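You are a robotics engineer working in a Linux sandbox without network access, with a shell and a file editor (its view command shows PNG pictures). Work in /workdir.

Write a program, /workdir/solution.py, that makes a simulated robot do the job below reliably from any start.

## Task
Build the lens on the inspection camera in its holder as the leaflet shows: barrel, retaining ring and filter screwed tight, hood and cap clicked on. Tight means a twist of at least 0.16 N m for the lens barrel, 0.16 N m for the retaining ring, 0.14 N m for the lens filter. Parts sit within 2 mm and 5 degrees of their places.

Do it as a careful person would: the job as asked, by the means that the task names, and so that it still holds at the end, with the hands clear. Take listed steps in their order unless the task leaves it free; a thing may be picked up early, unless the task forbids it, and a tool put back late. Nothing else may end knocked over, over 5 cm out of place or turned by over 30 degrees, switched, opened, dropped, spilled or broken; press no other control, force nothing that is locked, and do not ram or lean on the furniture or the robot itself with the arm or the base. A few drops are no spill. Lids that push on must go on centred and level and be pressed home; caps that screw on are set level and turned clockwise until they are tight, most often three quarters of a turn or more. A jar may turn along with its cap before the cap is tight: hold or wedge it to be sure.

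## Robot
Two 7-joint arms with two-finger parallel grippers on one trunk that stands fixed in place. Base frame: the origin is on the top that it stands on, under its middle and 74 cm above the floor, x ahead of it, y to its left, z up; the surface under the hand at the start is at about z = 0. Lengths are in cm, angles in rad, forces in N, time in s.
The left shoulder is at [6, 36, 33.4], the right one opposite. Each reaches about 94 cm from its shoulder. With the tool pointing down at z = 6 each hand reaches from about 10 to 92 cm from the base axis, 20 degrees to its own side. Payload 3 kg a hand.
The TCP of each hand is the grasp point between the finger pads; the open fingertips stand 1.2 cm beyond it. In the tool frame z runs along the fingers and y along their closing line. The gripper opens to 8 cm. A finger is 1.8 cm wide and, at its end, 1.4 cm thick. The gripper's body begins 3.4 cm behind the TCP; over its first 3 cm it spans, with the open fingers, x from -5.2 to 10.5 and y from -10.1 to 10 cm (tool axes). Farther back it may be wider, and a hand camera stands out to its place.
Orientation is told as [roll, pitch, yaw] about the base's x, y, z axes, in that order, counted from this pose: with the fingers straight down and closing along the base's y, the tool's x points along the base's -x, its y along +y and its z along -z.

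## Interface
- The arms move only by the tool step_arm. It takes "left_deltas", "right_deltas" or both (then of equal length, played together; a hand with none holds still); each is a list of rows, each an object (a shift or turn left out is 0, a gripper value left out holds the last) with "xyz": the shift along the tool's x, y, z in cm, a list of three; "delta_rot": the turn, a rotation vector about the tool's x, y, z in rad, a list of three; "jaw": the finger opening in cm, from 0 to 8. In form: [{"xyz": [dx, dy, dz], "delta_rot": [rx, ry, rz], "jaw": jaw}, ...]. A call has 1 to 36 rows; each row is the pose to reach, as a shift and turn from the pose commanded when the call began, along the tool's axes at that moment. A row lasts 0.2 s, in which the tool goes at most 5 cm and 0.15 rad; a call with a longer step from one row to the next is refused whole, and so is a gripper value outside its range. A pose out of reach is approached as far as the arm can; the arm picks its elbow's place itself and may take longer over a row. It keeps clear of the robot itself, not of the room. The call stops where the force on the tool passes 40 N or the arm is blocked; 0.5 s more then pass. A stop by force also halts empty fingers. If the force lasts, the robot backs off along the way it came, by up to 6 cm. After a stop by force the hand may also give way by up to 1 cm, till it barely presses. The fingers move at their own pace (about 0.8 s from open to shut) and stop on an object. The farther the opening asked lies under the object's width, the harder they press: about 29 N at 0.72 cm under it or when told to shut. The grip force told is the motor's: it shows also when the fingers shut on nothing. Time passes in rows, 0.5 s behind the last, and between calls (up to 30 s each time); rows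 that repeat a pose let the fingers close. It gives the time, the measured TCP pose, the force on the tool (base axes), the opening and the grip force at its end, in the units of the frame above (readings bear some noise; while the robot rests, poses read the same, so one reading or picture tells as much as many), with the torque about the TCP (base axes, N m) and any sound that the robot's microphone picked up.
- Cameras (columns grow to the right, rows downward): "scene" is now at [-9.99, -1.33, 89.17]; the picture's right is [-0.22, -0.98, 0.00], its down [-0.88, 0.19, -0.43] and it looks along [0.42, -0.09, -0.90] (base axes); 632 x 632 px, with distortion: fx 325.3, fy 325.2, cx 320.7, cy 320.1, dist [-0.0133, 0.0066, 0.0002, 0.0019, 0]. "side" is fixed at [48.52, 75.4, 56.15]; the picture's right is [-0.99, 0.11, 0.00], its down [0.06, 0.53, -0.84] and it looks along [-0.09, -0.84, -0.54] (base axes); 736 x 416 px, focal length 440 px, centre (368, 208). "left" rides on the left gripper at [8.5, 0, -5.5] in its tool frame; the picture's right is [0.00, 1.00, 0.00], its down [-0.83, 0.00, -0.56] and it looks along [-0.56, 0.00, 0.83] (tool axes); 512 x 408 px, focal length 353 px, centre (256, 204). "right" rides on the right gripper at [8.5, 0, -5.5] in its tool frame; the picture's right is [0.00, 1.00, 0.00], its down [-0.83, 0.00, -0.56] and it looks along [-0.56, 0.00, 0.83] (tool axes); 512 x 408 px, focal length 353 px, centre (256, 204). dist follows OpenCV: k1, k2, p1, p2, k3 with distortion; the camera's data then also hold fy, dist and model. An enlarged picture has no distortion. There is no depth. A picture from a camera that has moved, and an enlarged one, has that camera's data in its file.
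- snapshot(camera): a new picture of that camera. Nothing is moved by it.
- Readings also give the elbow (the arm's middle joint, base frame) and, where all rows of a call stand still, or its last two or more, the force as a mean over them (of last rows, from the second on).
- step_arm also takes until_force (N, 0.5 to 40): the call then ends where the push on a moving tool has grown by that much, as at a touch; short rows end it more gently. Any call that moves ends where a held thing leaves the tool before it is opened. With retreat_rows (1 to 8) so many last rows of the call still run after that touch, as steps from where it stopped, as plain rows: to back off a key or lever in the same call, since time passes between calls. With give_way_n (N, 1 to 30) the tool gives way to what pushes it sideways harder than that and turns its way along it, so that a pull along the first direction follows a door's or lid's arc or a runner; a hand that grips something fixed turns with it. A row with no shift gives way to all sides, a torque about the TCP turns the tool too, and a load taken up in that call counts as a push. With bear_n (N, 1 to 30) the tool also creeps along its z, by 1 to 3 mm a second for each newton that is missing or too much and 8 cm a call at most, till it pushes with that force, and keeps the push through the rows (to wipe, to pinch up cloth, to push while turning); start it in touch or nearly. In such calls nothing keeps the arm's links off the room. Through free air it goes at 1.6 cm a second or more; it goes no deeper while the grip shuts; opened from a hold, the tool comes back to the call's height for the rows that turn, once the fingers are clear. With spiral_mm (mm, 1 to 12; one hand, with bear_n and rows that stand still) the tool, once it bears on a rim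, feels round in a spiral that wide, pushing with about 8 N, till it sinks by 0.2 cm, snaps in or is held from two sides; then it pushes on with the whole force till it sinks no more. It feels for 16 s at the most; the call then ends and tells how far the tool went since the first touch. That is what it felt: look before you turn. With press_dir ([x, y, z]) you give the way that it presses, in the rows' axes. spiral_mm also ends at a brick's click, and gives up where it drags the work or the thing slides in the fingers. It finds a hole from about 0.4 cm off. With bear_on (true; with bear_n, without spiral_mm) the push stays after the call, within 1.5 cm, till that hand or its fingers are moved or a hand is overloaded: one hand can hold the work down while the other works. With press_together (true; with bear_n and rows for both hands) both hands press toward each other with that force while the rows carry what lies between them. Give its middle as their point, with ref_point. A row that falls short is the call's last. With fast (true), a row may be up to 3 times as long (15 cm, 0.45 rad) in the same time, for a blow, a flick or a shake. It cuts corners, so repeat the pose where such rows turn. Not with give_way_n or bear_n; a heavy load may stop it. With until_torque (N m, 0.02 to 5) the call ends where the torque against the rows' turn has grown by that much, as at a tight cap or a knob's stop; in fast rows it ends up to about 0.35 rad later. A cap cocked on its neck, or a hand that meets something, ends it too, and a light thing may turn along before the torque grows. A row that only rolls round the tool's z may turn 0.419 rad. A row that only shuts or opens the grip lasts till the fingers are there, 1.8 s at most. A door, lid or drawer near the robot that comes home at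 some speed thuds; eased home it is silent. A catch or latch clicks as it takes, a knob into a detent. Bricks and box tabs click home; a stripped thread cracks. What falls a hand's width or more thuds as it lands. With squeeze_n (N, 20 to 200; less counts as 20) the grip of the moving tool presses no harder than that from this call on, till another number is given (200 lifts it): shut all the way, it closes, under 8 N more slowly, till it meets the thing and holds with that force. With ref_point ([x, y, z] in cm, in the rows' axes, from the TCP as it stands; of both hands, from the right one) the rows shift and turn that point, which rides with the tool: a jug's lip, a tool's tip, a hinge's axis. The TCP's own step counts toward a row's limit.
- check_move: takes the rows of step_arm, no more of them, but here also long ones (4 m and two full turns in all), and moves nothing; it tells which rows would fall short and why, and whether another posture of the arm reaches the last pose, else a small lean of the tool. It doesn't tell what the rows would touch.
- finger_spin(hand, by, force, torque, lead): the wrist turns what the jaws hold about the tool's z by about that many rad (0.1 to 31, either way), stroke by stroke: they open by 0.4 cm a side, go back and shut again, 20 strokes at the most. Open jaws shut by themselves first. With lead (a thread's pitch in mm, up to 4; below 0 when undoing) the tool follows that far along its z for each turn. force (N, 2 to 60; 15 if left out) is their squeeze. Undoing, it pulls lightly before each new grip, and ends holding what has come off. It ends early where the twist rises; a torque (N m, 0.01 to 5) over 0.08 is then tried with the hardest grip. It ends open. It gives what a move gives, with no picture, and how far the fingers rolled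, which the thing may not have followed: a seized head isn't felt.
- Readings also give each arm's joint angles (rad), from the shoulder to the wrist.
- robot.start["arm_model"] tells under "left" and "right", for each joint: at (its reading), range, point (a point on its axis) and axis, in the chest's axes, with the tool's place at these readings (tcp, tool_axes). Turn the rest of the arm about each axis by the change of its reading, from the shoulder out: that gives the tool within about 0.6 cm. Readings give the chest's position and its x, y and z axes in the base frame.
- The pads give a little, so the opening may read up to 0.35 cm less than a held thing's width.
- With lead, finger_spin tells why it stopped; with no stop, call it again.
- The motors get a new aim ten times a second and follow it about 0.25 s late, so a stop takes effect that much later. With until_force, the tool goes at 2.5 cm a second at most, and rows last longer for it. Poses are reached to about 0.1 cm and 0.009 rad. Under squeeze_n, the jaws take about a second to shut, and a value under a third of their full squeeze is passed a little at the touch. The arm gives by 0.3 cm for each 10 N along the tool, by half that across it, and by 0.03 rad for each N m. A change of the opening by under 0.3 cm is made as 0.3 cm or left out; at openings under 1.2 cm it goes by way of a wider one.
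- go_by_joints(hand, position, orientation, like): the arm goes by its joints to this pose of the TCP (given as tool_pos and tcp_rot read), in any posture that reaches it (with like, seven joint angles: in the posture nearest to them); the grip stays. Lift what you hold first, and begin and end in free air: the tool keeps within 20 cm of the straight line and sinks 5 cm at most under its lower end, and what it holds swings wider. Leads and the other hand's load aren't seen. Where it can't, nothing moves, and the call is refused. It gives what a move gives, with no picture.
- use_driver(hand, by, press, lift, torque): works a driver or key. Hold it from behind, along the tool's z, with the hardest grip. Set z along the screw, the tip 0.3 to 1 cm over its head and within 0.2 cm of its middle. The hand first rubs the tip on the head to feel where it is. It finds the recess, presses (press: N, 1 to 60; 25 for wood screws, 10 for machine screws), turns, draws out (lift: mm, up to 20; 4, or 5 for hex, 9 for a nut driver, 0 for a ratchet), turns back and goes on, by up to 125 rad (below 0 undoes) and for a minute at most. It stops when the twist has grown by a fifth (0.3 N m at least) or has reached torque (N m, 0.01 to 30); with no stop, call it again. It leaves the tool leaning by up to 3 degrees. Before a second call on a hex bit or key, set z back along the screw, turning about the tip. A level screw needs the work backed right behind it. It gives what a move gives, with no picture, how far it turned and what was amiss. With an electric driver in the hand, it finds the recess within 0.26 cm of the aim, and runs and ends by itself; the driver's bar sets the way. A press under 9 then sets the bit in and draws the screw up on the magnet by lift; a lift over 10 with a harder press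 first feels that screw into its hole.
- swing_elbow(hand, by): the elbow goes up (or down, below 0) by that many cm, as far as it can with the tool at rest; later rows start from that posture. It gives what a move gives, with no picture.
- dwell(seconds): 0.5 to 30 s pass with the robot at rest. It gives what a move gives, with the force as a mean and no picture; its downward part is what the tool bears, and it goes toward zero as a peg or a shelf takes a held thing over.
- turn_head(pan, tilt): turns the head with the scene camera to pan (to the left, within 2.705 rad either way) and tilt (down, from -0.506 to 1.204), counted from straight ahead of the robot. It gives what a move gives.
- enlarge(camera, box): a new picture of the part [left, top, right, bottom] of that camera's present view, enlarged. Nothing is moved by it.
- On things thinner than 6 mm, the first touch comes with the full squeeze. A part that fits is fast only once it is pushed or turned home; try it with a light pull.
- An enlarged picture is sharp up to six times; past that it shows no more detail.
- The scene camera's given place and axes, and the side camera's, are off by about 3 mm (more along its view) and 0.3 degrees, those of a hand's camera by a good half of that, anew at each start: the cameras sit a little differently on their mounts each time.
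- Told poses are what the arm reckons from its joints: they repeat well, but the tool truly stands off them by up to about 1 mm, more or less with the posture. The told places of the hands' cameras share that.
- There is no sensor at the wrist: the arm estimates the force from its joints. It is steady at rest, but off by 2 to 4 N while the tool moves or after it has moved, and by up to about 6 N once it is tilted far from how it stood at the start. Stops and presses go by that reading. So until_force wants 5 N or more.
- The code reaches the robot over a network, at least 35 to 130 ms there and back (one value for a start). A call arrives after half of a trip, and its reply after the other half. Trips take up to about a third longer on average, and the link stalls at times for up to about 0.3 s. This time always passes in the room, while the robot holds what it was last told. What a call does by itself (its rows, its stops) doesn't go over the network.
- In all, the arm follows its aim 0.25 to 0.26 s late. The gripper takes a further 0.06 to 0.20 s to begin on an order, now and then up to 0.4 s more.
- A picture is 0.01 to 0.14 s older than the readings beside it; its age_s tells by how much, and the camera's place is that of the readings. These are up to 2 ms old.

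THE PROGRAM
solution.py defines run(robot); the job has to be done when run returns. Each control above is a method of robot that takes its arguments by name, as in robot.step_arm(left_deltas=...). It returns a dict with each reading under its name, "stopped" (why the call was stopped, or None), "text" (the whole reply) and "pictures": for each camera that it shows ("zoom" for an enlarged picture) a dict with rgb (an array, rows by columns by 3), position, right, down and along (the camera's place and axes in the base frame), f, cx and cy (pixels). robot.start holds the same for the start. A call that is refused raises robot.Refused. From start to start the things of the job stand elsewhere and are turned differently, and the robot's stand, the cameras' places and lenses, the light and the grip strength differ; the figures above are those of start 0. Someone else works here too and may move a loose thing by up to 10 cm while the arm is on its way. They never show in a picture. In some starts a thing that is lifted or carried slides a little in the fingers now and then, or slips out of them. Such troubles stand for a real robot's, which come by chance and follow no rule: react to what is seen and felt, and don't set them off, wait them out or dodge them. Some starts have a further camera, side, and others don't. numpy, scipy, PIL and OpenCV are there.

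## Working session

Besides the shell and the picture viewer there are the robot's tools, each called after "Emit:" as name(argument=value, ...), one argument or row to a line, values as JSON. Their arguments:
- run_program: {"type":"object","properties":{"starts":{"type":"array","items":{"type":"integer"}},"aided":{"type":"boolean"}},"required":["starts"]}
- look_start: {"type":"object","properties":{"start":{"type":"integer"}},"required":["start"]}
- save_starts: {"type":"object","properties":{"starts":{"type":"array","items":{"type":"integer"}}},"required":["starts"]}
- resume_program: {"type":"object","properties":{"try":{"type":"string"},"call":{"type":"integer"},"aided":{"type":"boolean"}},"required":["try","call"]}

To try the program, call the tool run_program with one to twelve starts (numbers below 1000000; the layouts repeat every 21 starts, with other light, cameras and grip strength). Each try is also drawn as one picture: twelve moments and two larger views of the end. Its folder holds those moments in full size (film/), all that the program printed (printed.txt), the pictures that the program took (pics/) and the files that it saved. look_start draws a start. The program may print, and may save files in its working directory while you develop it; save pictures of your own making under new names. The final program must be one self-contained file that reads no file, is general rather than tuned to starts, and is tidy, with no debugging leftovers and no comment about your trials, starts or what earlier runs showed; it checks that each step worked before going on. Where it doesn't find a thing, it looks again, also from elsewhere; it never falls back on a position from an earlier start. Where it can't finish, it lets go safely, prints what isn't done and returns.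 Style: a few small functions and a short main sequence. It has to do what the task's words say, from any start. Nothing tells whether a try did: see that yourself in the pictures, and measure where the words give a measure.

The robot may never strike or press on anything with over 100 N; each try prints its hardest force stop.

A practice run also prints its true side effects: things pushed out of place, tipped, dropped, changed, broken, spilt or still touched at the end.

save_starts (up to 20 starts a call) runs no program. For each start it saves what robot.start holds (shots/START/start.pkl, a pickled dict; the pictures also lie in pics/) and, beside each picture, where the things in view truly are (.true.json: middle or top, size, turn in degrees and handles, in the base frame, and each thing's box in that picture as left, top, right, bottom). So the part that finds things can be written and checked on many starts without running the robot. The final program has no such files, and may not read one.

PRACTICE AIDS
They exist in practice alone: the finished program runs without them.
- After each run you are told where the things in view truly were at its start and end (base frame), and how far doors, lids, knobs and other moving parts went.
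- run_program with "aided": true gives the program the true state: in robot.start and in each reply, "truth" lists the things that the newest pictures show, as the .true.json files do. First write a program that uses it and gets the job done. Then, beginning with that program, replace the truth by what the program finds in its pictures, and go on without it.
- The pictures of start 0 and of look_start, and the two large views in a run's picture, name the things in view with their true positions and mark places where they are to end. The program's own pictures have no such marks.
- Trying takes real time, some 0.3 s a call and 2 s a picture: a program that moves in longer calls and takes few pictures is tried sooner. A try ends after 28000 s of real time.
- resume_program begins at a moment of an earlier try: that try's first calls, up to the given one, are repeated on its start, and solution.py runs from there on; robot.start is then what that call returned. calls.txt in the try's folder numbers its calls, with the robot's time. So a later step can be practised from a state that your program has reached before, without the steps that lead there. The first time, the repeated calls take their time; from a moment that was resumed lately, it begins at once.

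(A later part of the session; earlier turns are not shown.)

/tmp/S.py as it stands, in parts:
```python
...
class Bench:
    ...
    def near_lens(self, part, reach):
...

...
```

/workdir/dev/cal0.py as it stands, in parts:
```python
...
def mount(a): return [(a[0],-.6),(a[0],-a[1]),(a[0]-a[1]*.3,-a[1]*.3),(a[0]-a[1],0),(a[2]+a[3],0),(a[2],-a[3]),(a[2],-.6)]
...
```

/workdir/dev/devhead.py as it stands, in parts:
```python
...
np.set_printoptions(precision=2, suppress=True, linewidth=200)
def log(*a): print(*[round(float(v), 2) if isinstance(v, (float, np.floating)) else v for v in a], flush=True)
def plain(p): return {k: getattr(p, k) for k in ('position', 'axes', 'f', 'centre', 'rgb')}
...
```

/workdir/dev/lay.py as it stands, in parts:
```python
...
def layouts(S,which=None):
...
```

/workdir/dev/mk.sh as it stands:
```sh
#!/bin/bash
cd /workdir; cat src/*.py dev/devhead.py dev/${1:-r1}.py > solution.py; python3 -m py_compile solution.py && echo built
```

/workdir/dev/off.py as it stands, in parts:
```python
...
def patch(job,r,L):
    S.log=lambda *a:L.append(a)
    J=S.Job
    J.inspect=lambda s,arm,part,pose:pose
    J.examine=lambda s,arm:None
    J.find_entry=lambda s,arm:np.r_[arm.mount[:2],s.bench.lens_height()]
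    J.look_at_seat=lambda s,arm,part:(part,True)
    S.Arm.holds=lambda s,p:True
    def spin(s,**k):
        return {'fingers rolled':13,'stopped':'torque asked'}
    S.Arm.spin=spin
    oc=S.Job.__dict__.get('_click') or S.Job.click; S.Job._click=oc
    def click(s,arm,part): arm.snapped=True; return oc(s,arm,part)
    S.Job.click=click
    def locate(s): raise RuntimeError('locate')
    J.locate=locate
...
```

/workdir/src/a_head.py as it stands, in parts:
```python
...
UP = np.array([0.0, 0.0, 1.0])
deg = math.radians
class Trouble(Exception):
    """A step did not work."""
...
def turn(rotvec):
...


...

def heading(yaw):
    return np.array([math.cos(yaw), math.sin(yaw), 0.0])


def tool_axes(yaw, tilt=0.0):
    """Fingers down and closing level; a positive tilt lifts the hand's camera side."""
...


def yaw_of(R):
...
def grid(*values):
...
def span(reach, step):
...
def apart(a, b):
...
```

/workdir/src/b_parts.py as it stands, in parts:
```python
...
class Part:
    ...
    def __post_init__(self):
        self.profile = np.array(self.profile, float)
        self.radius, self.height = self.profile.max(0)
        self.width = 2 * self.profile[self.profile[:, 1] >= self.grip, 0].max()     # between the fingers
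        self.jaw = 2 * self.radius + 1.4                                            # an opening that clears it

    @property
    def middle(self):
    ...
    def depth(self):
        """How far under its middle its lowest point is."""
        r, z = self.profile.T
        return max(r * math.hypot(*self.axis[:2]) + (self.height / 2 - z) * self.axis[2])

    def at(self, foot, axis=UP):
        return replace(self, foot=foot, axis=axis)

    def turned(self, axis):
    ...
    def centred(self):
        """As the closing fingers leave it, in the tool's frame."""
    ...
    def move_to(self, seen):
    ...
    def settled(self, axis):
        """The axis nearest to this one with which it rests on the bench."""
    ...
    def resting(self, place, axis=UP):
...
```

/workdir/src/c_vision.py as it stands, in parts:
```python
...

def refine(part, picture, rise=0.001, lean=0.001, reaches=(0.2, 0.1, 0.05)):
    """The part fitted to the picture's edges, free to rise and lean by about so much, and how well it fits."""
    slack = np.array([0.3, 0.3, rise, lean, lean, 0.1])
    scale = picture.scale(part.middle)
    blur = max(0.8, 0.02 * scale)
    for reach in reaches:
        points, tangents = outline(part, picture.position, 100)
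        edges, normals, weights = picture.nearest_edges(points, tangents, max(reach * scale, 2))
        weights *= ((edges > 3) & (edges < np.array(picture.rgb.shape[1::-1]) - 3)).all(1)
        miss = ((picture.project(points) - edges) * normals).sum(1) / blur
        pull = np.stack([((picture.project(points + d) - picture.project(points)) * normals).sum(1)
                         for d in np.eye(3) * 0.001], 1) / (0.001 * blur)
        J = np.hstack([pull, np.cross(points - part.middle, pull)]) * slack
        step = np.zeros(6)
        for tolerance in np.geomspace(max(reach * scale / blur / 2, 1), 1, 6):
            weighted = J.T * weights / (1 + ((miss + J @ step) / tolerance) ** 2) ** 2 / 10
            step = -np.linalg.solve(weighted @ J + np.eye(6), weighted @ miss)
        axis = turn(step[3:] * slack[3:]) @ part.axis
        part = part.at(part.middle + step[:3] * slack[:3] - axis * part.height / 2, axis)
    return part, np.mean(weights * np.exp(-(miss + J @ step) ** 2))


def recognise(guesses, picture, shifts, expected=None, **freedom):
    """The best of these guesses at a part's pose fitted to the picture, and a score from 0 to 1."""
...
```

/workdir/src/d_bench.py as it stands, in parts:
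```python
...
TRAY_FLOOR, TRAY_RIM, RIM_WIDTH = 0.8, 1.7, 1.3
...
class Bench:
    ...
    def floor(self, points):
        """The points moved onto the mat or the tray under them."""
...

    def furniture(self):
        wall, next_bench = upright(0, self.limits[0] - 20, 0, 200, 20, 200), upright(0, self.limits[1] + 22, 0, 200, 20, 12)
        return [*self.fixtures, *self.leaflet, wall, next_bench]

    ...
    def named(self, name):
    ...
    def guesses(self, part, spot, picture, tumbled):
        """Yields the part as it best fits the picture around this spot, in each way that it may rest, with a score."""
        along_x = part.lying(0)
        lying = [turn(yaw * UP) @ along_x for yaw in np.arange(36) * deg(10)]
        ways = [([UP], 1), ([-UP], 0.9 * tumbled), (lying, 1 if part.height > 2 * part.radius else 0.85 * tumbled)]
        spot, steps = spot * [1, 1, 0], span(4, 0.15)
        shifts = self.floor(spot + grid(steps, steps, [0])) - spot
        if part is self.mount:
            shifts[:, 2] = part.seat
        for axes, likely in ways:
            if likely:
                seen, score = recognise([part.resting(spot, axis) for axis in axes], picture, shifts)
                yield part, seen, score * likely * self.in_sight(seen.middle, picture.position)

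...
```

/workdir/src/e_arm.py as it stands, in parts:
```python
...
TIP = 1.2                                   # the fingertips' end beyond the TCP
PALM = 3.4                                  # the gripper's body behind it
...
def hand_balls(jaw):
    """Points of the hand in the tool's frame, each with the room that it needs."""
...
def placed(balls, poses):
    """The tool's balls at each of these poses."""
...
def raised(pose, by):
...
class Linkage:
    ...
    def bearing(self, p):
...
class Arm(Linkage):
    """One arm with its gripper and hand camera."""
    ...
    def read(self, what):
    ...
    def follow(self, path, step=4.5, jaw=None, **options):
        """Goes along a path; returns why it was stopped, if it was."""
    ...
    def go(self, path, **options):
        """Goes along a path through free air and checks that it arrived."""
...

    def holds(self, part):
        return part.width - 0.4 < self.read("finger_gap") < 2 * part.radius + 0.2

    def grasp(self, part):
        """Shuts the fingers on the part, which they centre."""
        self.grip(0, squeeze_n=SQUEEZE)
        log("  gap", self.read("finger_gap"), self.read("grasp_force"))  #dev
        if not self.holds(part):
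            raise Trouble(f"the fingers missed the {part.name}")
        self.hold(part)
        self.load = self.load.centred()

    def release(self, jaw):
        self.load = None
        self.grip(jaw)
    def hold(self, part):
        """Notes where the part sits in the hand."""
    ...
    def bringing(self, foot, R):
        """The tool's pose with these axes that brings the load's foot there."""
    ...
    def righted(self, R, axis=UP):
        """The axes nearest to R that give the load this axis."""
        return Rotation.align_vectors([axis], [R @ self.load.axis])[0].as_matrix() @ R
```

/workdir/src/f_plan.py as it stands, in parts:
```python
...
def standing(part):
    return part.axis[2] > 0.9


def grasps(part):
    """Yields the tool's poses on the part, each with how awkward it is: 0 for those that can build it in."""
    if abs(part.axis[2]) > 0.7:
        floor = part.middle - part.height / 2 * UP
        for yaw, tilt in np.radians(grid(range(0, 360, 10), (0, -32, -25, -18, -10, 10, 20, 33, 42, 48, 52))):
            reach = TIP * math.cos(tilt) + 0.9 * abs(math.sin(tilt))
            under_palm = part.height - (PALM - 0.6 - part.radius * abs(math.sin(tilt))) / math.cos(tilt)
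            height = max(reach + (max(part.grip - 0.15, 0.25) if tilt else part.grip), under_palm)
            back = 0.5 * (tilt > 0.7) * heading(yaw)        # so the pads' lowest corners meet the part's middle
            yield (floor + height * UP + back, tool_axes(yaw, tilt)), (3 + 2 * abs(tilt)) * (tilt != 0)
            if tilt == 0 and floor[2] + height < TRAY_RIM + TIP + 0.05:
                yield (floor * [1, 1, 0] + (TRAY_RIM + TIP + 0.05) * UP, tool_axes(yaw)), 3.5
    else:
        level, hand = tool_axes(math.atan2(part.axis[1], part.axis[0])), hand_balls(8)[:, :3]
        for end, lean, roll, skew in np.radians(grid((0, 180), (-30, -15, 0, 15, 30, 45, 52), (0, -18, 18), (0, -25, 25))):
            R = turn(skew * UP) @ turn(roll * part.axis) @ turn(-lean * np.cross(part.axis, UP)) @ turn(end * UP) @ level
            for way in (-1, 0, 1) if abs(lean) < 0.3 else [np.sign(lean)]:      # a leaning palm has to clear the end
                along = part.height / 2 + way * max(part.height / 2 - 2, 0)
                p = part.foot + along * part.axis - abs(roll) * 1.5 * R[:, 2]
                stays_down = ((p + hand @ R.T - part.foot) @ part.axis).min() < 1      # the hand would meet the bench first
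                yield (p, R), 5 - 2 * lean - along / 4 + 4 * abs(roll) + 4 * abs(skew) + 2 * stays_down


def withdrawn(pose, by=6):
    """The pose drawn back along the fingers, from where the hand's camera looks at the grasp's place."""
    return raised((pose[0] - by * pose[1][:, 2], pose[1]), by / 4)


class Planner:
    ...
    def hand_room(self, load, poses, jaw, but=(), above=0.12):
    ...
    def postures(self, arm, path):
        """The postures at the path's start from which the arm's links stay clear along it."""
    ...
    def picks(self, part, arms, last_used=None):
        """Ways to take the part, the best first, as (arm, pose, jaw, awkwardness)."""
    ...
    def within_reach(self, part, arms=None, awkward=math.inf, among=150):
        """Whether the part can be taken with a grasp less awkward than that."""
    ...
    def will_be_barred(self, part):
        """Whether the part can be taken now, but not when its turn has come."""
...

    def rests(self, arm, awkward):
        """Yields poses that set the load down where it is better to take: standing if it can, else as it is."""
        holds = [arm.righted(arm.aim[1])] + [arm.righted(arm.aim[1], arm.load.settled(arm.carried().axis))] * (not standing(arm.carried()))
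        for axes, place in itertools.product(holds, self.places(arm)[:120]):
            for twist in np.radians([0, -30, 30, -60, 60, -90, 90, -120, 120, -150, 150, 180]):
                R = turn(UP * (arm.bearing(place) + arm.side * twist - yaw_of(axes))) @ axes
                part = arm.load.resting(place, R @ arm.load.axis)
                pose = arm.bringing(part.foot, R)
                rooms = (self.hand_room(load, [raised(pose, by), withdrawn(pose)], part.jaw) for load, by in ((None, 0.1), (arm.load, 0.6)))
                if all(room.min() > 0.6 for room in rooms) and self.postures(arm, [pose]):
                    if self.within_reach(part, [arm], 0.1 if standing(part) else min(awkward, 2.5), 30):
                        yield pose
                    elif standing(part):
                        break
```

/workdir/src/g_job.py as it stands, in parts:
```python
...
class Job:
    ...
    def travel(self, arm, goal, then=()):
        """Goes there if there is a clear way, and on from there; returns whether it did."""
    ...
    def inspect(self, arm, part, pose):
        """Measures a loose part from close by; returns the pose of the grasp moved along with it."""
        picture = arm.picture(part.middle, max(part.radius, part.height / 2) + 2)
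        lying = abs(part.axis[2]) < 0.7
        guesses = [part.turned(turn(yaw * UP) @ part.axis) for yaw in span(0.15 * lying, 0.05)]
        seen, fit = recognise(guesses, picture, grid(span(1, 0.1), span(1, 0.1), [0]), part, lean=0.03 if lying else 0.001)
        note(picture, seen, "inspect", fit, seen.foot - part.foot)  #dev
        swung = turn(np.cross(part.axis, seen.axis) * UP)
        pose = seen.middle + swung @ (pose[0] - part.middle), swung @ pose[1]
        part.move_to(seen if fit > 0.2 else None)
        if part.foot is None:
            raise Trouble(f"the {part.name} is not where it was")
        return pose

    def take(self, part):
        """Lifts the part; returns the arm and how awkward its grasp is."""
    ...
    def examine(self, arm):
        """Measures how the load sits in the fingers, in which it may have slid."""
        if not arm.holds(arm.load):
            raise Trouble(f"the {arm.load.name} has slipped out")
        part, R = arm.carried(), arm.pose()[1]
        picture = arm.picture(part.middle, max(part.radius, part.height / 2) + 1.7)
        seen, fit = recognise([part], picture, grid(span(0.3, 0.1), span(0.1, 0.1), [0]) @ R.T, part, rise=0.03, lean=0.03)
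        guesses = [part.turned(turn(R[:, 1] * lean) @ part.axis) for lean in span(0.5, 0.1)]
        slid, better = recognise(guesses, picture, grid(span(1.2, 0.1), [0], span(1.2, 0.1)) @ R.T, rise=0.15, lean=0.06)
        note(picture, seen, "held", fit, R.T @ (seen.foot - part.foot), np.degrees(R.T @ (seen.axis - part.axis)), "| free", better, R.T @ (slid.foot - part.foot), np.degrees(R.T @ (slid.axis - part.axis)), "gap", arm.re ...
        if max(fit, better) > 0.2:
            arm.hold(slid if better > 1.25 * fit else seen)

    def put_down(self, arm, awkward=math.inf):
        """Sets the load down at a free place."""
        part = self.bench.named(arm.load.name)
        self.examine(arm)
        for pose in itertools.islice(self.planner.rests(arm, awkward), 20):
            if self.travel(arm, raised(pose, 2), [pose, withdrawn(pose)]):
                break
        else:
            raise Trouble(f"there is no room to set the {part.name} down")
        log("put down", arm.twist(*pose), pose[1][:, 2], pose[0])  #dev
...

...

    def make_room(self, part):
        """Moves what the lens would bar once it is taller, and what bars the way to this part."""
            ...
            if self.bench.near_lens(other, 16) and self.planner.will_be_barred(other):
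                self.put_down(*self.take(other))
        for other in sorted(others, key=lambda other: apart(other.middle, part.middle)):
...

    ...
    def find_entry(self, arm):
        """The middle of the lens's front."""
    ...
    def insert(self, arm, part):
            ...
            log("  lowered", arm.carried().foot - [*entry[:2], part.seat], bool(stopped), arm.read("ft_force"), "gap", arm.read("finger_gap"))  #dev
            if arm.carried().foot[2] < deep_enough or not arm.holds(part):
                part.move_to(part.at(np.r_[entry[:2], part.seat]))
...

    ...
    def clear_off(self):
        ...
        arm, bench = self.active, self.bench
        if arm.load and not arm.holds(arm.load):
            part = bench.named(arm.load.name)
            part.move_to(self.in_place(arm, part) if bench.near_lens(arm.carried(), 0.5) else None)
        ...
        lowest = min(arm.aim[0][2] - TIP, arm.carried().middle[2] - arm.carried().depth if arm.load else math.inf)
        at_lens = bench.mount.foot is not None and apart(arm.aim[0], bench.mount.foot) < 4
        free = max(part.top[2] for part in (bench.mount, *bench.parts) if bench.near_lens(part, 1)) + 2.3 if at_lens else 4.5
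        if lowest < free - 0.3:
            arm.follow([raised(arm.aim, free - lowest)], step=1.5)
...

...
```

View /workdir/runs/038_start22/film.png

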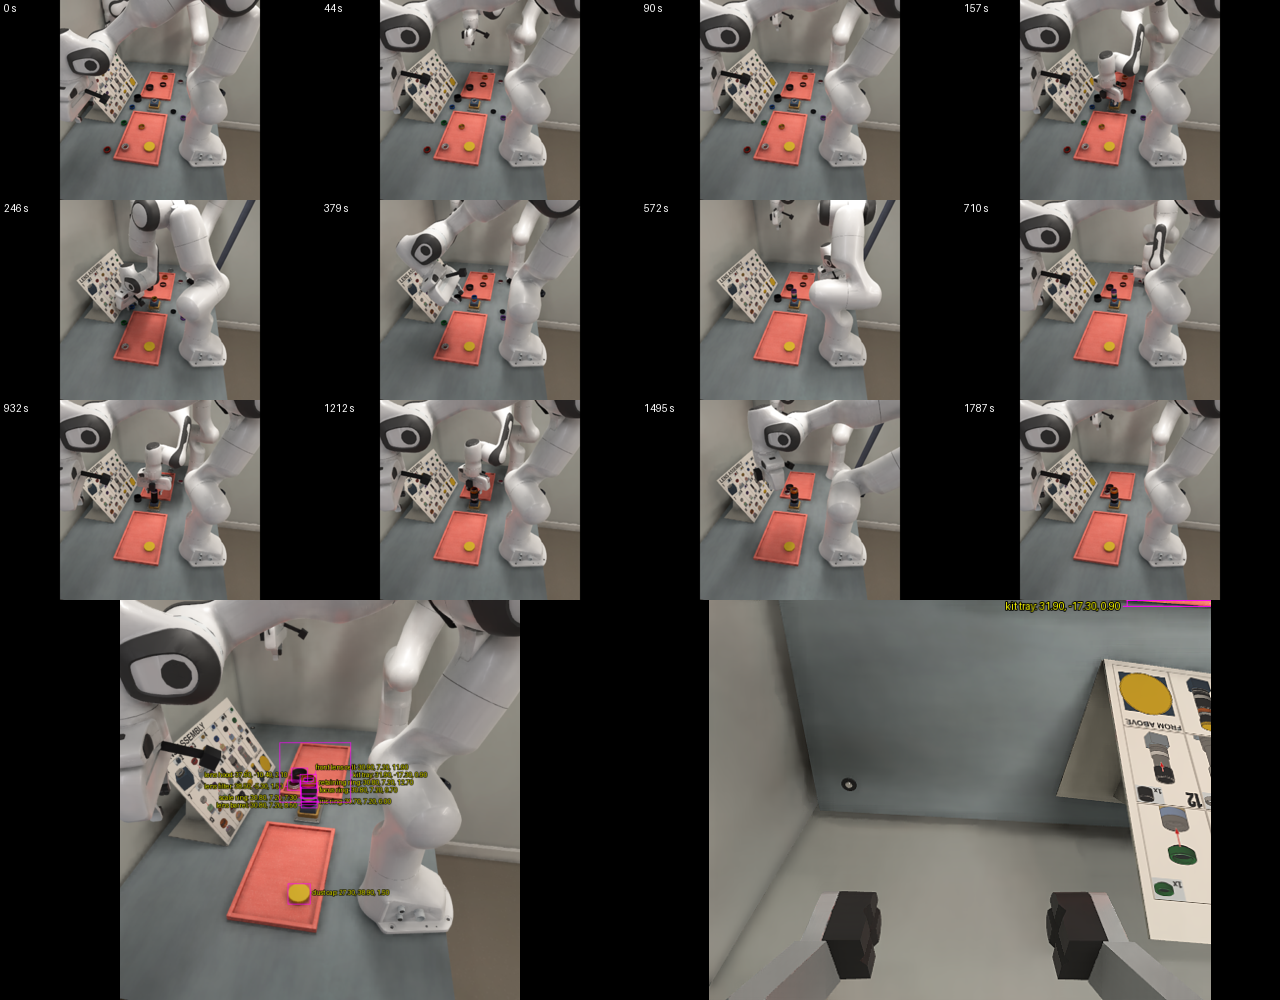

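```bash
cd /workdir && python3 - <<'EOF'
import re
def sub(f, a, b):
    s=open(f).read(); assert s.count(a)==1, (f, a, s.count(a)); open(f,'w').write(s.replace(a,b))
sub('src/a_head.py','''def heading(yaw):''','''def aligning(a, b):
    """The least turn that takes direction a to b."""
    return Rotation.align_vectors([b], [a])[0].as_matrix()


def heading(yaw):''')
sub('src/b_parts.py','''        self.width = 2 * self.profile[self.profile[:, 1] >= self.grip, 0].max()     # between the fingers
        self.jaw = 2 * self.radius + 1.4                                            # an opening that clears it
''','''        r, z = self.profile.T
        self.width = 2 * r[z >= self.grip].max()                # between the fingers
        self.shoulder = z[2 * r > self.width - 0.05].max()      # up to where it is that wide
        self.jaw = 2 * self.radius + 1.4                        # an opening that clears it
        self.tall = self.height > 2 * self.radius
''')
sub('src/d_bench.py','''        along_x = part.lying(0)
        lying = [turn(yaw * UP) @ along_x for yaw in np.arange(36) * deg(10)]
        ways = [([UP], 1), ([-UP], 0.9 * tumbled), (lying, 1 if part.height > 2 * part.radius else 0.85 * tumbled)]
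''','''        along_x = part.lying(0)
        lying = [turn(yaw * UP) @ along_x for yaw in np.radians(range(0, 360, 10))]
        leaning = [turn(lean * heading(yaw)) @ UP for lean, yaw in np.radians(grid((14, 30), range(0, 360, 20)))]
        ways = [([UP], 1, 0), ([-UP], 0.9 * tumbled, 0), (lying, 1 if part.tall else 0.9 * tumbled, 0)]
        ways += [(lying, 0.8 * tumbled, 1)] + [(way * np.array(leaning), 0.8 * tumbled, 1) for way in (1, -1) if not part.tall]
''')
sub('src/d_bench.py','''        for axes, likely in ways:
            if likely:
                seen, score = recognise([part.resting(spot, axis) for axis in axes], picture, shifts)
''','''        for axes, likely, propped in ways:
            if likely:
                guesses = [part.resting(spot, axis) for axis in axes]
                seen, score = recognise(guesses, picture, shifts, rise=0.15 * propped, lean=0.06 * propped)
''')
sub('src/d_bench.py','''    def furniture(self):''','''    def is_propped(self, part):
        """Whether the part rests on something other than the mat or a tray's floor."""
        rest = part.resting(self.floor(part.middle), part.settled(part.axis))
        return abs(rest.middle[2] - part.middle[2]) > 0.2 or rest.axis @ part.axis < math.cos(deg(4))

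    def furniture(self):''')
sub('src/c_vision.py','rise=0.001, lean=0.001, reaches','rise=0.0, lean=0.0, reaches')
sub('src/e_arm.py','''    def holds(self, part):
        return part.width - 0.4 < self.read("finger_gap") < 2 * part.radius + 0.2
''','''    def holds(self, fully=False):
        """Whether the fingers' gap fits the load: at its full width, or else also at its narrower end."""
        return self.load.width - (0.4 if fully else 1.1) < self.read("finger_gap") < 2 * self.load.radius + 0.2
''')
sub('src/e_arm.py','''        if not self.holds(part):
            raise Trouble(f"the fingers missed the {part.name}")
        self.hold(part)
        self.load = self.load.centred()
''','''        self.hold(part)
        self.load = self.load.centred()
        if not self.holds():
            raise Trouble(f"the fingers missed the {part.name}")
''')
sub('src/e_arm.py','''Rotation.align_vectors([axis], [R @ self.load.axis])[0].as_matrix() @ R''','''aligning(R @ self.load.axis, axis) @ R''')
s=open('src/f_plan.py').read()
a=s.index('def grasps(part):'); b=s.index('def withdrawn')
s=s[:a]+'''def end_grasps(part):
    """Yields the tool's poses on a part that rests on an end, each with how awkward it is."""
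    up = part.axis * np.sign(part.axis[2])
    base, frame = part.middle - part.height / 2 * up, aligning(UP, up)
    for yaw, tilt in np.radians(grid(range(0, 360, 10), (0, -32, -25, -18, -10, 10, 20, 33, 42, 48, 52, 57))):
        R = frame @ tool_axes(yaw, tilt)
        if abs(R[2, 1]) < 0.2:
            tips = max(part.grip - 0.15 * (tilt != 0), 0.25) if standing(part) else 0.25
            under_palm = part.height - (PALM - 0.6 - part.radius * abs(math.sin(tilt))) / math.cos(tilt)
            height = max(tips + TIP * math.cos(tilt) + 0.9 * abs(math.sin(tilt)), under_palm)
            back = 0.5 * (tilt > 0.7) * heading(yaw)        # so the pads' lowest corners meet the part's middle
            awkward = (3 + 2 * abs(tilt)) * (tilt != 0) if standing(part) else 2 + 3 * (deg(-30) < tilt < deg(50))
            yield (base + frame @ (height * UP + back), R), awkward
            if tilt == 0 and base[2] + height - TIP < TRAY_RIM < base[2] + part.height - 0.3:
                yield (base * [1, 1, 0] + (TRAY_RIM + TIP + 0.05) * UP, tool_axes(yaw)), awkward + 3.5


def side_grasps(part):
    """The same for a part that lies on its side."""
    level, hand = tool_axes(math.atan2(part.axis[1], part.axis[0])), hand_balls(8)[:, :3]
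    for end, lean, roll, skew in np.radians(grid((0, 180), (-30, -15, 0, 15, 30, 45, 52), (0, -18, 18), (0, -25, 25))):
        R = turn(skew * UP) @ turn(roll * part.axis) @ turn(-lean * np.cross(part.axis, UP)) @ turn(end * UP) @ level
        if part.tall:                                       # a leaning palm has to clear the end
            places = [2.5, part.height / 2, part.height - 2] if abs(lean) < 0.3 else [part.height - 2 if lean > 0 else 2]
        else:
            places = [part.shoulder - min(part.shoulder / 2, 1.5)] * (skew == 0)
        for along in places:
            p = part.foot + along * part.axis - (abs(roll) * 1.5 + 0.3 * (part.radius < 2)) * R[:, 2]
            stays_down = part.tall and ((p + hand @ R.T - part.foot) @ part.axis).min() < 1     # the hand meets the bench first
            yield (p, R), 2.95 + (part.height - along) / 4 - 2 * lean + 4 * abs(roll) + 4 * abs(skew) + 2 * stays_down


def grasps(part):
    """A grasp's awkwardness is 0 if it can build the part in, and under 2.5 if it can turn it toward standing."""
    return end_grasps(part) if abs(part.axis[2]) > 0.7 else side_grasps(part)


def setting(arm, place, R):
    """The pose with these axes that sets the load on the place, and how far it falls where the hand cannot get so low."""
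    pose = arm.bringing(arm.load.resting(place, R @ arm.load.axis).foot, R)
    balls = placed(hand_balls(arm.load.jaw), [pose])[0]
    fall = max(0, place[2] + 0.1 - min(balls[:, 2] - balls[:, 3]))
    return raised(pose, fall), fall


def attitudes(arm):
    """The tool's axes that leave the load standing, or tipping onto its foot; else lying, or upside down."""
    load = arm.load
    axes = [turn([0, lean, 0]) @ UP for lean in np.radians([0] if load.tall else [0, 20, -20, 35, -35])]
    holds = [arm.righted(tool_axes(0), axis) for axis in (*axes, load.lying(0), load.lying(math.pi), -UP)]
    return [R for R in holds if R[2, 2] < -0.4 and setting(arm, np.zeros(3), R)[1] < (0.2 if load.tall else 0.9)]


'''+s[b:]
s=s.replace("    return part.axis[2] > 0.9\n","    return part.axis[2] > 0.7\n")
a=s.index('    def rests(self')
s=s[:a]+'''    def rests(self, arm, awkward):
        """Yields places for the load where it is better to take, each with the pose that sets it down there."""
        for axes, place in itertools.product(attitudes(arm), self.places(arm)[:120]):
            for twist in np.radians([0, -30, 30, -60, 60, -90, 90, -120, 120, -150, 150, 180]):
                R = turn(UP * (arm.bearing(place) + arm.side * twist - yaw_of(axes))) @ axes
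                part, (pose, _) = arm.load.resting(place, arm.load.settled(R @ arm.load.axis)), setting(arm, place, R)
                rooms = (self.hand_room(load, [raised(pose, by), withdrawn(pose)], part.jaw) for load, by in ((None, 0.1), (arm.load, 0.6)))
                if all(room.min() > 0.6 for room in rooms) and self.postures(arm, [pose]):
                    if self.within_reach(part, [arm], 0.1 if standing(part) else 2.5, 30):
                        yield part, pose
                    elif standing(part):
                        break
'''
s=s.replace("def rests(self, arm, awkward):","def rests(self, arm):")
open('src/f_plan.py','w').write(s)
f='src/g_job.py'
sub(f,'''        lying = abs(part.axis[2]) < 0.7
        guesses = [part.turned(turn(yaw * UP) @ part.axis) for yaw in span(0.15 * lying, 0.05)]
        seen, fit = recognise(guesses, picture, grid(span(1, 0.1), span(1, 0.1), [0]), part, lean=0.03 if lying else 0.001)
''','''        propped = self.bench.is_propped(part)
        askew = propped or abs(part.axis[2]) < 0.7
        guesses = [part.turned(turn(yaw * UP) @ part.axis) for yaw in span(0.15 * askew, 0.05)]
        seen, fit = recognise(guesses, picture, grid(span(1, 0.1), span(1, 0.1), [0]), part, rise=0.1 * propped, lean=0.03 * askew)
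''')
sub(f,'''        if not arm.holds(arm.load):
            raise Trouble(f"the {arm.load.name} has slipped out")''','''        if not arm.holds():
            raise Trouble(f"the {arm.load.name} has slipped out")''')
s=open(f).read()
a=s.index('    def put_down(self'); b=s.index('    def make_room')
s=s[:a]+'''    def put_down(self, arm):
        """Sets the load down at a free place."""
        part = self.bench.named(arm.load.name)
        self.examine(arm)
        for rest, pose in itertools.islice(self.planner.rests(arm), 20):
            if self.travel(arm, raised(pose, 2), [pose, withdrawn(pose)]):
                break
        else:
            raise Trouble(f"there is no room to set the {part.name} down")
        axis = pose[1] @ arm.load.axis
        self.examine(arm)
        pose, fall = setting(arm, self.bench.floor(rest.middle), arm.righted(pose[1], axis))
        log("put down", arm.twist(*pose), pose[1][:, 2], pose[0], "axis", axis, "fall", fall)  #dev
        arm.go([raised(pose, 1)], step=0.5)
        arm.follow([raised(pose, -0.15 * (fall == 0))], step=0.15, until_force=6)
        log("  set", arm.pose()[0] - pose[0])  #dev
        part.move_to(rest)
        arm.release(part.jaw)
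        arm.go([withdrawn(arm.aim)], step=1.5)

    def fetch(self, part):
        """Takes the part standing and from above, setting it down on the way if that needs a new grasp."""
        for _ in range(6):
            arm, awkward = self.take(part)
            if not awkward:
                return arm
            self.put_down(arm)
        raise Trouble(f"the {part.name} cannot be taken from above")

'''+s[b:]
s=s.replace("self.put_down(*self.take(other))","self.put_down(self.take(other)[0])")
open(f,'w').write(s)
sub(f,'''        self.examine(arm)
        entry = self.find_entry(arm)
''','''        self.examine(arm)
        if arm.load.foot[2] - TIP > part.shoulder - 0.2:
            raise Trouble(f"the {part.name} has slid in the fingers")
        entry = self.find_entry(arm)
''')
sub(f,"or not arm.holds(part):","or not arm.holds(fully=True):")
sub(f,'''        if arm.load and not arm.holds(arm.load):
''','''        at_lens = bench.mount.foot is not None and apart(arm.aim[0], bench.mount.foot) < 4
        if arm.load and not arm.holds(fully=at_lens):       # there the fingers may have shut on the barrel
''')
sub(f,'''        at_lens = bench.mount.foot is not None and apart(arm.aim[0], bench.mount.foot) < 4
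        free =''','''        free =''')
# dev logging: details to a file, headlines to the console
sub('dev/devhead.py','''def log(*a): print(*[round(float(v), 2) if isinstance(v, (float, np.floating)) else v for v in a], flush=True)''',
'''LOG = open('log.txt', 'w')
def log(*a):
    a = [round(float(v), 2) if isinstance(v, (float, np.floating)) else v for v in a]
    print(*a, file=LOG, flush=True)
    if a[0] in ('TROUBLE', 'located', 'put down', 'FAULT'): print(*a, flush=True)''')
sub('dev/off.py',"S.Arm.holds=lambda s,p:True","S.Arm.holds=lambda s,fully=False:True")
EOF
grep -n "def src" -A8 dev/lay.py dev/data.py | head -30; sed -n 1,40p dev/lay.py; (python3 dev/off.py 0 1 2 3 4 5 6 7 8 9 10 > out/offA.txt 2>&1 &) ; python3 dev/off.py 11 12 13 14 15 16 17 18 19 20 > out/offB.txt 2>&1; cat out/offA.txt out/offB.txt
```

```text
dev/data.py:5:def src(*names):
dev/data.py-6-    import types
dev/data.py-7-    m=types.ModuleType('S'); sys.modules['S']=m
dev/data.py-8-    code=''.join(open(f).read() for f in sorted(glob.glob('/workdir/src/*.py')) if not names or os.path.basename(f)[0] in names)
dev/data.py-9-    open('/tmp/S.py','w').write(code); exec(compile(code,'/tmp/S.py','exec'),m.__dict__); return m
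dev/data.py-10-def surveys(S,pat='*'):
dev/data.py-11-    for f in sorted(glob.glob(f'/workdir/runs/{pat}/D.pkl')):
dev/data.py-12-        D=pickle.load(open(f,'rb'))
dev/data.py-13-        if len(D)!=4: continue
# cache of layouts (bench furniture + true parts)
from fake import *
def layouts(S,which=None):
    fn='/workdir/dev/lay.pkl'; L=pickle.load(open(fn,'rb')) if os.path.exists(fn) else {}
    for f in sorted(glob.glob('/workdir/runs/01[3-9]_*/D.pkl'))+['/workdir/runs/012_start13/D.pkl']:
        n=int(f.split('start')[1].split('/')[0])%21
        if n in L: continue
        T,W,Z,_=pickle.load(open(f,'rb')); b=S.Bench(); b.learn([S.Picture(**w) for _,w in W])
        m=max((b.guess(b.mount,s,S.Picture(**z),3) for _,s,z in Z),key=lambda q:q[1])[0]; P=[]
        for p in b.parts:
            t=T[p.name]; c=np.array(t['centre'])
            if 'barrel' in p.name:
                G=[b.guess(p,s,S.Picture(**z),4) for _,s,z in Z if S.apart(s,c)<5] or [b.guess(p,c,S.Picture(**w),1) for _,w in W if S.Picture(**w).shows(c)]
                g=max(G,key=lambda q:q[1])[0]; P.append((g.foot,g.axis))
            else: P.append((np.r_[c[:2],t['foot_top_z'][0]],S.UP))
        tb=lambda B:[(t.middle,t.axes,t.half,t.rounding) for t in B]
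        L[n]=dict(mount=m.foot,parts=P,trays=tb(b.trays),leaflet=tb(b.leaflet),limits=b.limits); pickle.dump(L,open(fn,'wb'))
    for n in sorted(L):
        if which and n not in which: continue
        st=L[n]; r=Fake(n,S); job=S.Job(r); b=job.bench
        for p,(f_,a) in zip(b.parts,st['parts']): p.foot,p.axis=f_,a
        b.mount.foot,b.mount.axis=st['mount'],S.UP; b.trays=[S.Block(*t) for t in st['trays']]; b.leaflet=[S.Block(*t) for t in st['leaflet']]; b.limits=st['limits']
        for a in job.arms: job.park(a); a.mount=b.mount.top
        yield n,r,job
Still running in the background as job /tmp/bash_jobs.1000/76801a17d52c (pid 6725).
```

```bash
cd /workdir && sleep 200; cat out/offA.txt out/offB.txt; ps aux | grep off.py | head
```

```text
0 FAIL locate scale ring calls 232 sim 353 cpu 44 mount [ 30.95 -12.66] extra takes [('lens barrel', 2.9), ('lens barrel', 2.4), ('iris ring', 4.7), ('lens filter', 0.0), ('lens filter', 0.0)] {'the scale ring is out of reach'}
1 ok calls 290 sim 447 cpu 42 mount [31.18  7.01] extra takes [('lens barrel', 9.4), ('lens barrel', 2.9), ('lens barrel', 1.9)] set()
2 ok calls 326 sim 502 cpu 51 mount [30.96  6.98] extra takes [('short spacer', 4.7), ('lens barrel', 9.4), ('lens barrel', 2.9), ('lens barrel', 2.4), ('dust cap', 3.3)] set()
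3 ok calls 287 sim 421 cpu 35 mount [30.95  6.75] extra takes [('lens barrel', 7.2), ('lens barrel', 5.5), ('lens barrel', 1.9), ('scale ring', 3.9)] set()
4 ok calls 332 sim 499 cpu 70 mount [30.8  -2.77] extra takes [('aperture stop', 3.6), ('lens barrel', 5.9), ('lens barrel', 1.9), ('lens hood', 0.0), ('dust cap', 3.5)] {'the lens is out of reach'}
5 ok calls 286 sim 438 cpu 39 mount [26.01  7.43] extra takes [('lens barrel', 2.4), ('dust cap', 3.6)] set()
6 ok calls 282 sim 417 cpu 43 mount [30.88  7.25] extra takes [('long spacer', 3.3), ('lens barrel', 2.4), ('scale ring', 4.2)] set()
7 ok calls 290 sim 440 cpu 28 mount [30.51 -2.91] extra takes [('rear lens cell', 3.3), ('lens barrel', 1.9), ('lens filter', 4.1)] set()
8 ok calls 308 sim 465 cpu 38 mount [ 30.88 -12.76] extra takes [('short spacer', 3.9), ('lens barrel', 6.9), ('lens barrel', 2.9), ('lens barrel', 2.4)] set()
9 ok calls 284 sim 424 cpu 37 mount [30.89  6.97] extra takes [('second lens cell', 4.7), ('lens barrel', 3.4), ('lens barrel', 0.0), ('lens barrel', 0.0)] {'the right hand did not arrive: out of reach'}
10 ok calls 288 sim 428 cpu 37 mount [30.64 -2.95] extra takes [('aperture stop', 4.1), ('lens barrel', 5.5), ('lens barrel', 1.9)] set()
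11 ok calls 273 sim 422 cpu 34 mount [30.89 -2.95] extra takes [('lens barrel', 1.9)] set()
12 ok calls 273 sim 411 cpu 30 mount [30.72  7.13] extra takes [('short spacer', 4.5), ('lens barrel', 2.4)] set()
13 ok calls 275 sim 415 cpu 37 mount [30.78  7.19] extra takes [('lens barrel', 1.6), ('dust cap', 3.7)] set()
14 ok calls 502 sim 699 cpu 50 mount [30.83 -2.45] extra takes [('lens barrel', 6.0), ('lens barrel', 2.9), ('lens barrel', 2.9), ('lens barrel', 2.9), ('lens barrel', 2.9), ('lens barrel', 2.9), ('lens barrel', 2.9), ('lens barrel', 2.9), ('lens barrel', 2.9), ('lens barrel', 2.9), ('lens barrel', 2.9), ('lens barrel', 2.9), ('lens barrel', 2.9), ('lens barrel', 2.9), ('lens barrel', 2.9), ('lens barrel', 2.9), ('lens barrel', 2.9), ('lens barrel', 2.9), ('lens barrel', 4.4), ('lens barrel', 2.4), ('iris ring', 4.7)] {'the lens barrel cannot be taken from above'}
15 FAIL there is no room to set the lens barrel down lens barrel calls 147 sim 201 cpu 601 mount [ 30.67 -12.89] extra takes [('lens barrel', 5.5), ('lens barrel', 2.9)] {'there is no room to set the lens barrel down'}
16 ok calls 319 sim 476 cpu 41 mount [30.43  7.4 ] extra takes [('third lens cell', 4.5), ('lens barrel', 6.4), ('lens barrel', 2.4), ('lens filter', 3.6), ('dust cap', 4.2)] set()
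agent     6757  0.0  0.0   4320  2656 ?        S    01:16   0:00 grep off.py
```

```bash
cd /workdir && pkill -f off.py; sed -i 's/if R\[2, 2\] < -0.4 and setting/if R[2, 2] < 0 and setting/' src/f_plan.py && cat > dev/t20.py <<'EOF'
from lay import *
S=src(); S.log=lambda *a:None
for n,r,job in layouts(S,[0]):
    b=job.bench; print([ (t.middle,t.half) for t in b.trays], b.mount.foot)
    for p in b.parts: print(p.name,p.foot, len(job.planner.picks(p,job.arms)), job.planner.within_reach(p), b.near_lens(p,16) and job.planner.will_be_barred(p))
    p=b.named('scale ring')
    for c in job.planner.picks(p,job.arms)[:12]: print(c[0].name,c[1][0],c[1][1][:,2],c[2],c[3], len(job.planner.postures(c[0],[S.withdrawn(c[1]),c[1]])))
EOF
python3 dev/t20.py
```

```text
[(array([ 32.09, -37.11,   0.  ]), (np.float64(17.385100721692563), np.float64(10.38399942718448), 1.7)), (array([31.97, 11.22,  0.  ]), (np.float64(16.469800966227993), np.float64(10.327706909009681), 1.7))] [ 30.95 -12.66   4.6 ]
rear lens cell [48.9 31.8  0. ] 1965 True False
short spacer [ 45.3 -12.6   0. ] 542 True False
second lens cell [  9.9 -10.2   0. ] 970 True False
aperture stop [38.8 -8.2  0. ] 140 True False
third lens cell [ 19.1 -12.1   0. ] 1802 True False
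long spacer [13.6  6.1  0. ] 1362 True False
front lens cell [28.  22.9  0.8] 1891 True False
lens barrel [ 40.27 -44.26   3.24] 383 True False
iris ring [ 18.1 -42.    0. ] 49 True False
scale ring [ 25.5 -50.3   0.8] 0 False False
focus ring [ 39.  -23.7   0.8] 2844 True False
retaining ring [ 17.7 -22.2   0. ] 364 True False
lens filter [ 29.7 -58.9   0. ] 773 True False
lens hood [ 48.9 -39.8   0. ] 743 True False
dust cap [32.4  4.8  0.8] 3436 True False
```

```bash
cd /workdir && sed -i 's/TRAY_RIM < base\[2\] + part.height - 0.3:/TRAY_RIM < base[2] + part.height - 0.2:/' src/f_plan.py && (timeout 550 python3 dev/off.py 0 1 2 14 9 > out/offA.txt 2>&1 &) ; timeout 550 python3 dev/off.py 15 17 18 19 20 > out/offB.txt 2>&1; cat out/offA.txt out/offB.txt
```

```text
0 ok calls 285 sim 428 cpu 43 mount [ 30.95 -12.66] extra takes [('lens barrel', 2.9), ('iris ring', 4.7), ('scale ring', 3.5)] set()
1 ok calls 274 sim 419 cpu 49 mount [31.18  7.01] extra takes [('lens barrel', 9.4), ('lens barrel', 2.9)] set()
2 ok calls 309 sim 476 cpu 50 mount [30.96  6.98] extra takes [('short spacer', 4.7), ('lens barrel', 9.4), ('lens barrel', 2.9), ('dust cap', 3.3)] set()
9 ok calls 284 sim 424 cpu 37 mount [30.89  6.97] extra takes [('second lens cell', 4.7), ('lens barrel', 3.4), ('lens barrel', 0.0), ('lens barrel', 0.0)] {'the right hand did not arrive: out of reach'}
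15 ok calls 269 sim 399 cpu 28 mount [ 30.67 -12.89] extra takes [('lens barrel', 5.5), ('lens barrel', 2.9)] set()
17 ok calls 306 sim 464 cpu 38 mount [30.99 -7.74] extra takes [('third lens cell', 3.6), ('lens barrel', 6.0), ('lens barrel', 1.9), ('scale ring', 3.6)] set()
18 ok calls 288 sim 425 cpu 44 mount [30.69  1.81] extra takes [('lens barrel', 2.4), ('scale ring', 3.5), ('retaining ring', 3.5)] set()
19 ok calls 283 sim 412 cpu 23 mount [30.69  2.28] extra takes [('rear lens cell', 4.5), ('aperture stop', 4.1), ('lens barrel', 2.9)] set()
20 ok calls 299 sim 459 cpu 51 mount [25.87 -7.71] extra takes [('short spacer', 4.7), ('lens barrel', 2.4)] set()
```

```bash
cd /workdir && sleep 30; cat out/offA.txt | tail -2; V=1 timeout 200 python3 dev/off.py 9 | grep -v '^ *put' | cut -c1-220 | head -30
```

```text
9 ok calls 284 sim 424 cpu 37 mount [30.89  6.97] extra takes [('second lens cell', 4.7), ('lens barrel', 3.4), ('lens barrel', 0.0), ('lens barrel', 0.0)] {'the right hand did not arrive: out of reach'}
14 ok calls 297 sim 442 cpu 28 mount [30.83 -2.45] extra takes [('lens barrel', 6.0), ('lens barrel', 2.9), ('iris ring', 4.7)] set()
9 ok calls 284 sim 424 cpu 39 mount [30.89  6.97] extra takes [('second lens cell', 4.7), ('lens barrel', 3.4), ('lens barrel', 0.0), ('lens barrel', 0.0)] {'the right hand did not arrive: out of reach'}
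    take rear lens cell left twist 0.2573278186364238 z [ 0.  0. -1.] jaw 4.8 awkward 0.0 [46.4  8.   1.8]
    take short spacer left twist 1.2517288165090885 z [ 0.  0. -1.] jaw 8 awkward 0.0 [46.82 41.96  2.6 ]
    take second lens cell left twist 0.03627215895219127 z [-0.64 -0.37 -0.67] jaw 4.8 awkward 4.675516081914557 [18.13 42.45  1.92]
    take second lens cell left twist -0.039185396484761714 z [ 0.  0. -1.] jaw 4.8 awkward 0.0 [28.  56.   1.8]
    take aperture stop left twist -0.004879119130180409 z [ 0.  0. -1.] jaw 4.8 awkward 0.0 [28.3 32.2  2.6]
    take third lens cell left twist 0.6470745858897413 z [ 0.  0. -1.] jaw 4.8 awkward 0.0 [33.8 42.4  2.6]
    take long spacer left twist -1.16092316718857 z [ 0.  0. -1.] jaw 4.8 awkward 0.0 [34.3 17.3  2.6]
    take front lens cell left twist -0.033174373504982646 z [ 0.  0. -1.] jaw 4.8 awkward 0.0 [47.6 30.1  1.8]
    take lens barrel right twist -0.31857195111800857 z [-0.78 -0.08 -0.62] jaw 6.18 awkward 3.380186829920227 [ 30.88 -41.63   2.16]
    take lens barrel right twist 0.5355168370766812 z [ 0.  0. -1.] jaw 8 awkward 0.0 [ 36.81 -41.03   7.2 ]
    TROUBLE 141 the right hand did not arrive: out of reach
    take lens barrel right twist 0.5355168370766812 z [ 0.  0. -1.] jaw 8 awkward 0.0 [ 36.81 -41.03   7.2 ]
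    TROUBLE 144 the right hand did not arrive: out of reach
    take lens barrel right twist -2.435622816514734 z [ 0.  0. -1.] jaw 8 awkward 0.0 [ 36.97 -41.19   7.2 ]
    take iris ring right twist 1.0308656246381325 z [ 0.  0. -1.] jaw 6.199999999999999 awkward 0.0 [19.  -2.   1.9]
    take scale ring right twist -0.5627952477967022 z [ 0.  0. -1.] jaw 6.1 awkward 0.0 [ 27.8 -29.    2.5]
    take focus ring right twist -0.03288848670720457 z [ 0.  0. -1.] jaw 6.220000000000001 awkward 0.0 [ 36.2 -26.1   3.8]
    take retaining ring right twist 0.031267844588974025 z [ 0.  0. -1.] jaw 6.18 awkward 0.0 [ 13.  -14.7   1.7]
    take lens filter right twist -0.04386086465674921 z [ 0.  0. -1.] jaw 6.18 awkward 0.0 [ 47.2  -23.     1.45]
    take lens hood right twist 0.38131159080298876 z [ 0.  0. -1.] jaw 6.800000000000001 awkward 0.0 [37.8 -7.5  3.4]
    take dust cap left twist 0.28762246710305606 z [ 0.  0. -1.] jaw 6.779999999999999 awkward 0.0 [18.5  7.3  1.9]
```

```bash
cd /workdir && cp runs/038_start22/state_12.pkl dev/state.pkl && dev/mk.sh r1 && rm -f log.txt
```

```text
built
```

Emit:
resume_program(
  try="038_start22",
  call=969,
  aided=true,
)

```text
start 22: the program ran to its end; ended at 1572 s after 492 calls; force stops 0; side effects: none; picture: runs/039_start22/film.png
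truly, at the start (base frame, cm): rear lens cell middle [47.2, 43.5, 0.7], turned -98.0 degrees; short spacer middle [34.3, 26.7, 1.4], turned -107.0 degrees; second lens cell middle [44.4, 10.9, 0.8], turned 51.0 degrees; aperture stop middle [18.5, 10.9, 0.7], turned 115.0 degrees; third lens cell middle [45.1, 24.8, 0.7], turned 1.0 degrees; long spacer middle [38.7, 41.2, 1.7], turned -7.0 degrees; front lens cell middle [12.2, 15.7, 0.8], turned -103.0 degrees; iris ring middle [29.0, -16.6, 1.5], turned -77.0 degrees; scale ring middle [26.0, -40.4, 0.6], turned -179.0 degrees; focus ring middle [43.0, 2.7, 1.8], turned -24.0 degrees; lens barrel middle [8.2, -22.1, 2.2], turned 33.0 degrees; retaining ring middle [29.1, -27.0, 1.8], turned 75.0 degrees; lens filter middle [16.5, -24.0, 0.7], turned -8.0 degrees; lens hood middle [37.7, -10.4, 2.1], turned -30.0 degrees; dust cap middle [27.3, 38.9, 1.5], turned 163.0 degrees; kit tray middle [32.0, 31.2, 0.9], turned -90.0 degrees
truly, at the end (base frame, cm): rear lens cell middle [30.9, 7.2, 5.5], turned -157.0 degrees; short spacer middle [30.9, 7.1, 6.4], turned -139.0 degrees; second lens cell middle [30.9, 7.1, 7.4], turned 24.0 degrees; aperture stop middle [30.8, 7.1, 8.4], turned 115.0 degrees; third lens cell middle [30.8, 7.1, 9.4], turned -59.0 degrees; long spacer middle [30.7, 7.2, 10.6], turned -109.0 degrees; front lens cell middle [30.7, 7.2, 11.9], turned -71.0 degrees; iris ring middle [29.1, -16.8, 1.5], turned -77.0 degrees; scale ring middle [30.7, 7.0, 5.0], turned -69.0 degrees; focus ring middle [40.2, 5.4, 2.4], turned 39.0 degrees; lens barrel middle [17.6, -11.5, 2.2], turned 178.0 degrees; retaining ring middle [35.9, -21.4, 1.8], turned 80.0 degrees; lens filter middle [30.4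, -15.4, 2.5], turned -56.0 degrees; lens hood middle [37.7, -10.4, 2.1], turned -31.0 degrees; dust cap middle [27.3, 38.9, 1.5], turned 163.0 degrees; kit tray middle [32.0, -17.3, 0.9], turned -90.0 degrees
TROUBLE 994 the retaining ring is not to be seen on the lens
put down 0.0 [ 0.01 -0.   -1.  ] [33.96 24.    2.23] axis [-0.  0.  1.] fall 0
TROUBLE 1032 the retaining ring is not to be seen on the lens
put down 0.0 [ 0.01 -0.01 -1.  ] [ 29.94 -15.97   2.24] axis [-0.  0.  1.] fall 0
TROUBLE 1052 the lens filter is not where it was
located 44 [] [('lens filter', array([ 30.63, -15.36,   1.97]), array([0.23, 0.2 , 0.95]), np.float64(0.48))]
TROUBLE 1172 the retaining ring is not to be seen on the lens
put down -0.0 [-0.08 -0.07 -0.99] [ 30.11 -15.94   2.19] axis [0. 0. 1.] fall 0.22
TROUBLE 1194 the lens filter is not where it was
located 39 [] [('lens filter', array([ 30.35, -15.54,   1.98]), array([ 0.21,  0.02, -0.98]), np.float64(0.49))]
TROUBLE 1290 the lens filter is not where it was
located 37 [] [('lens filter', array([ 30.38, -15.47,   2.52]), array([0.34, 0.33, 0.88]), np.float64(0.58))]
TROUBLE 1400 the retaining ring is not to be seen on the lens
put down -0.0 [ 0.01 -0.01 -1.  ] [33.93 24.04  2.23] axis [-0.  0.  1.] fall 0
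TROUBLE 1438 the retaining ring is not to be seen on the lens
GAVE UP the retaining ring is not to be seen on the lens
put down 0.0 [ 0.02  0.03 -1.  ] [ 29.95 -16.02   2.34] axis [-0. -0.  1.] fall 0
END calls 1458 real 602 cpu 195
```

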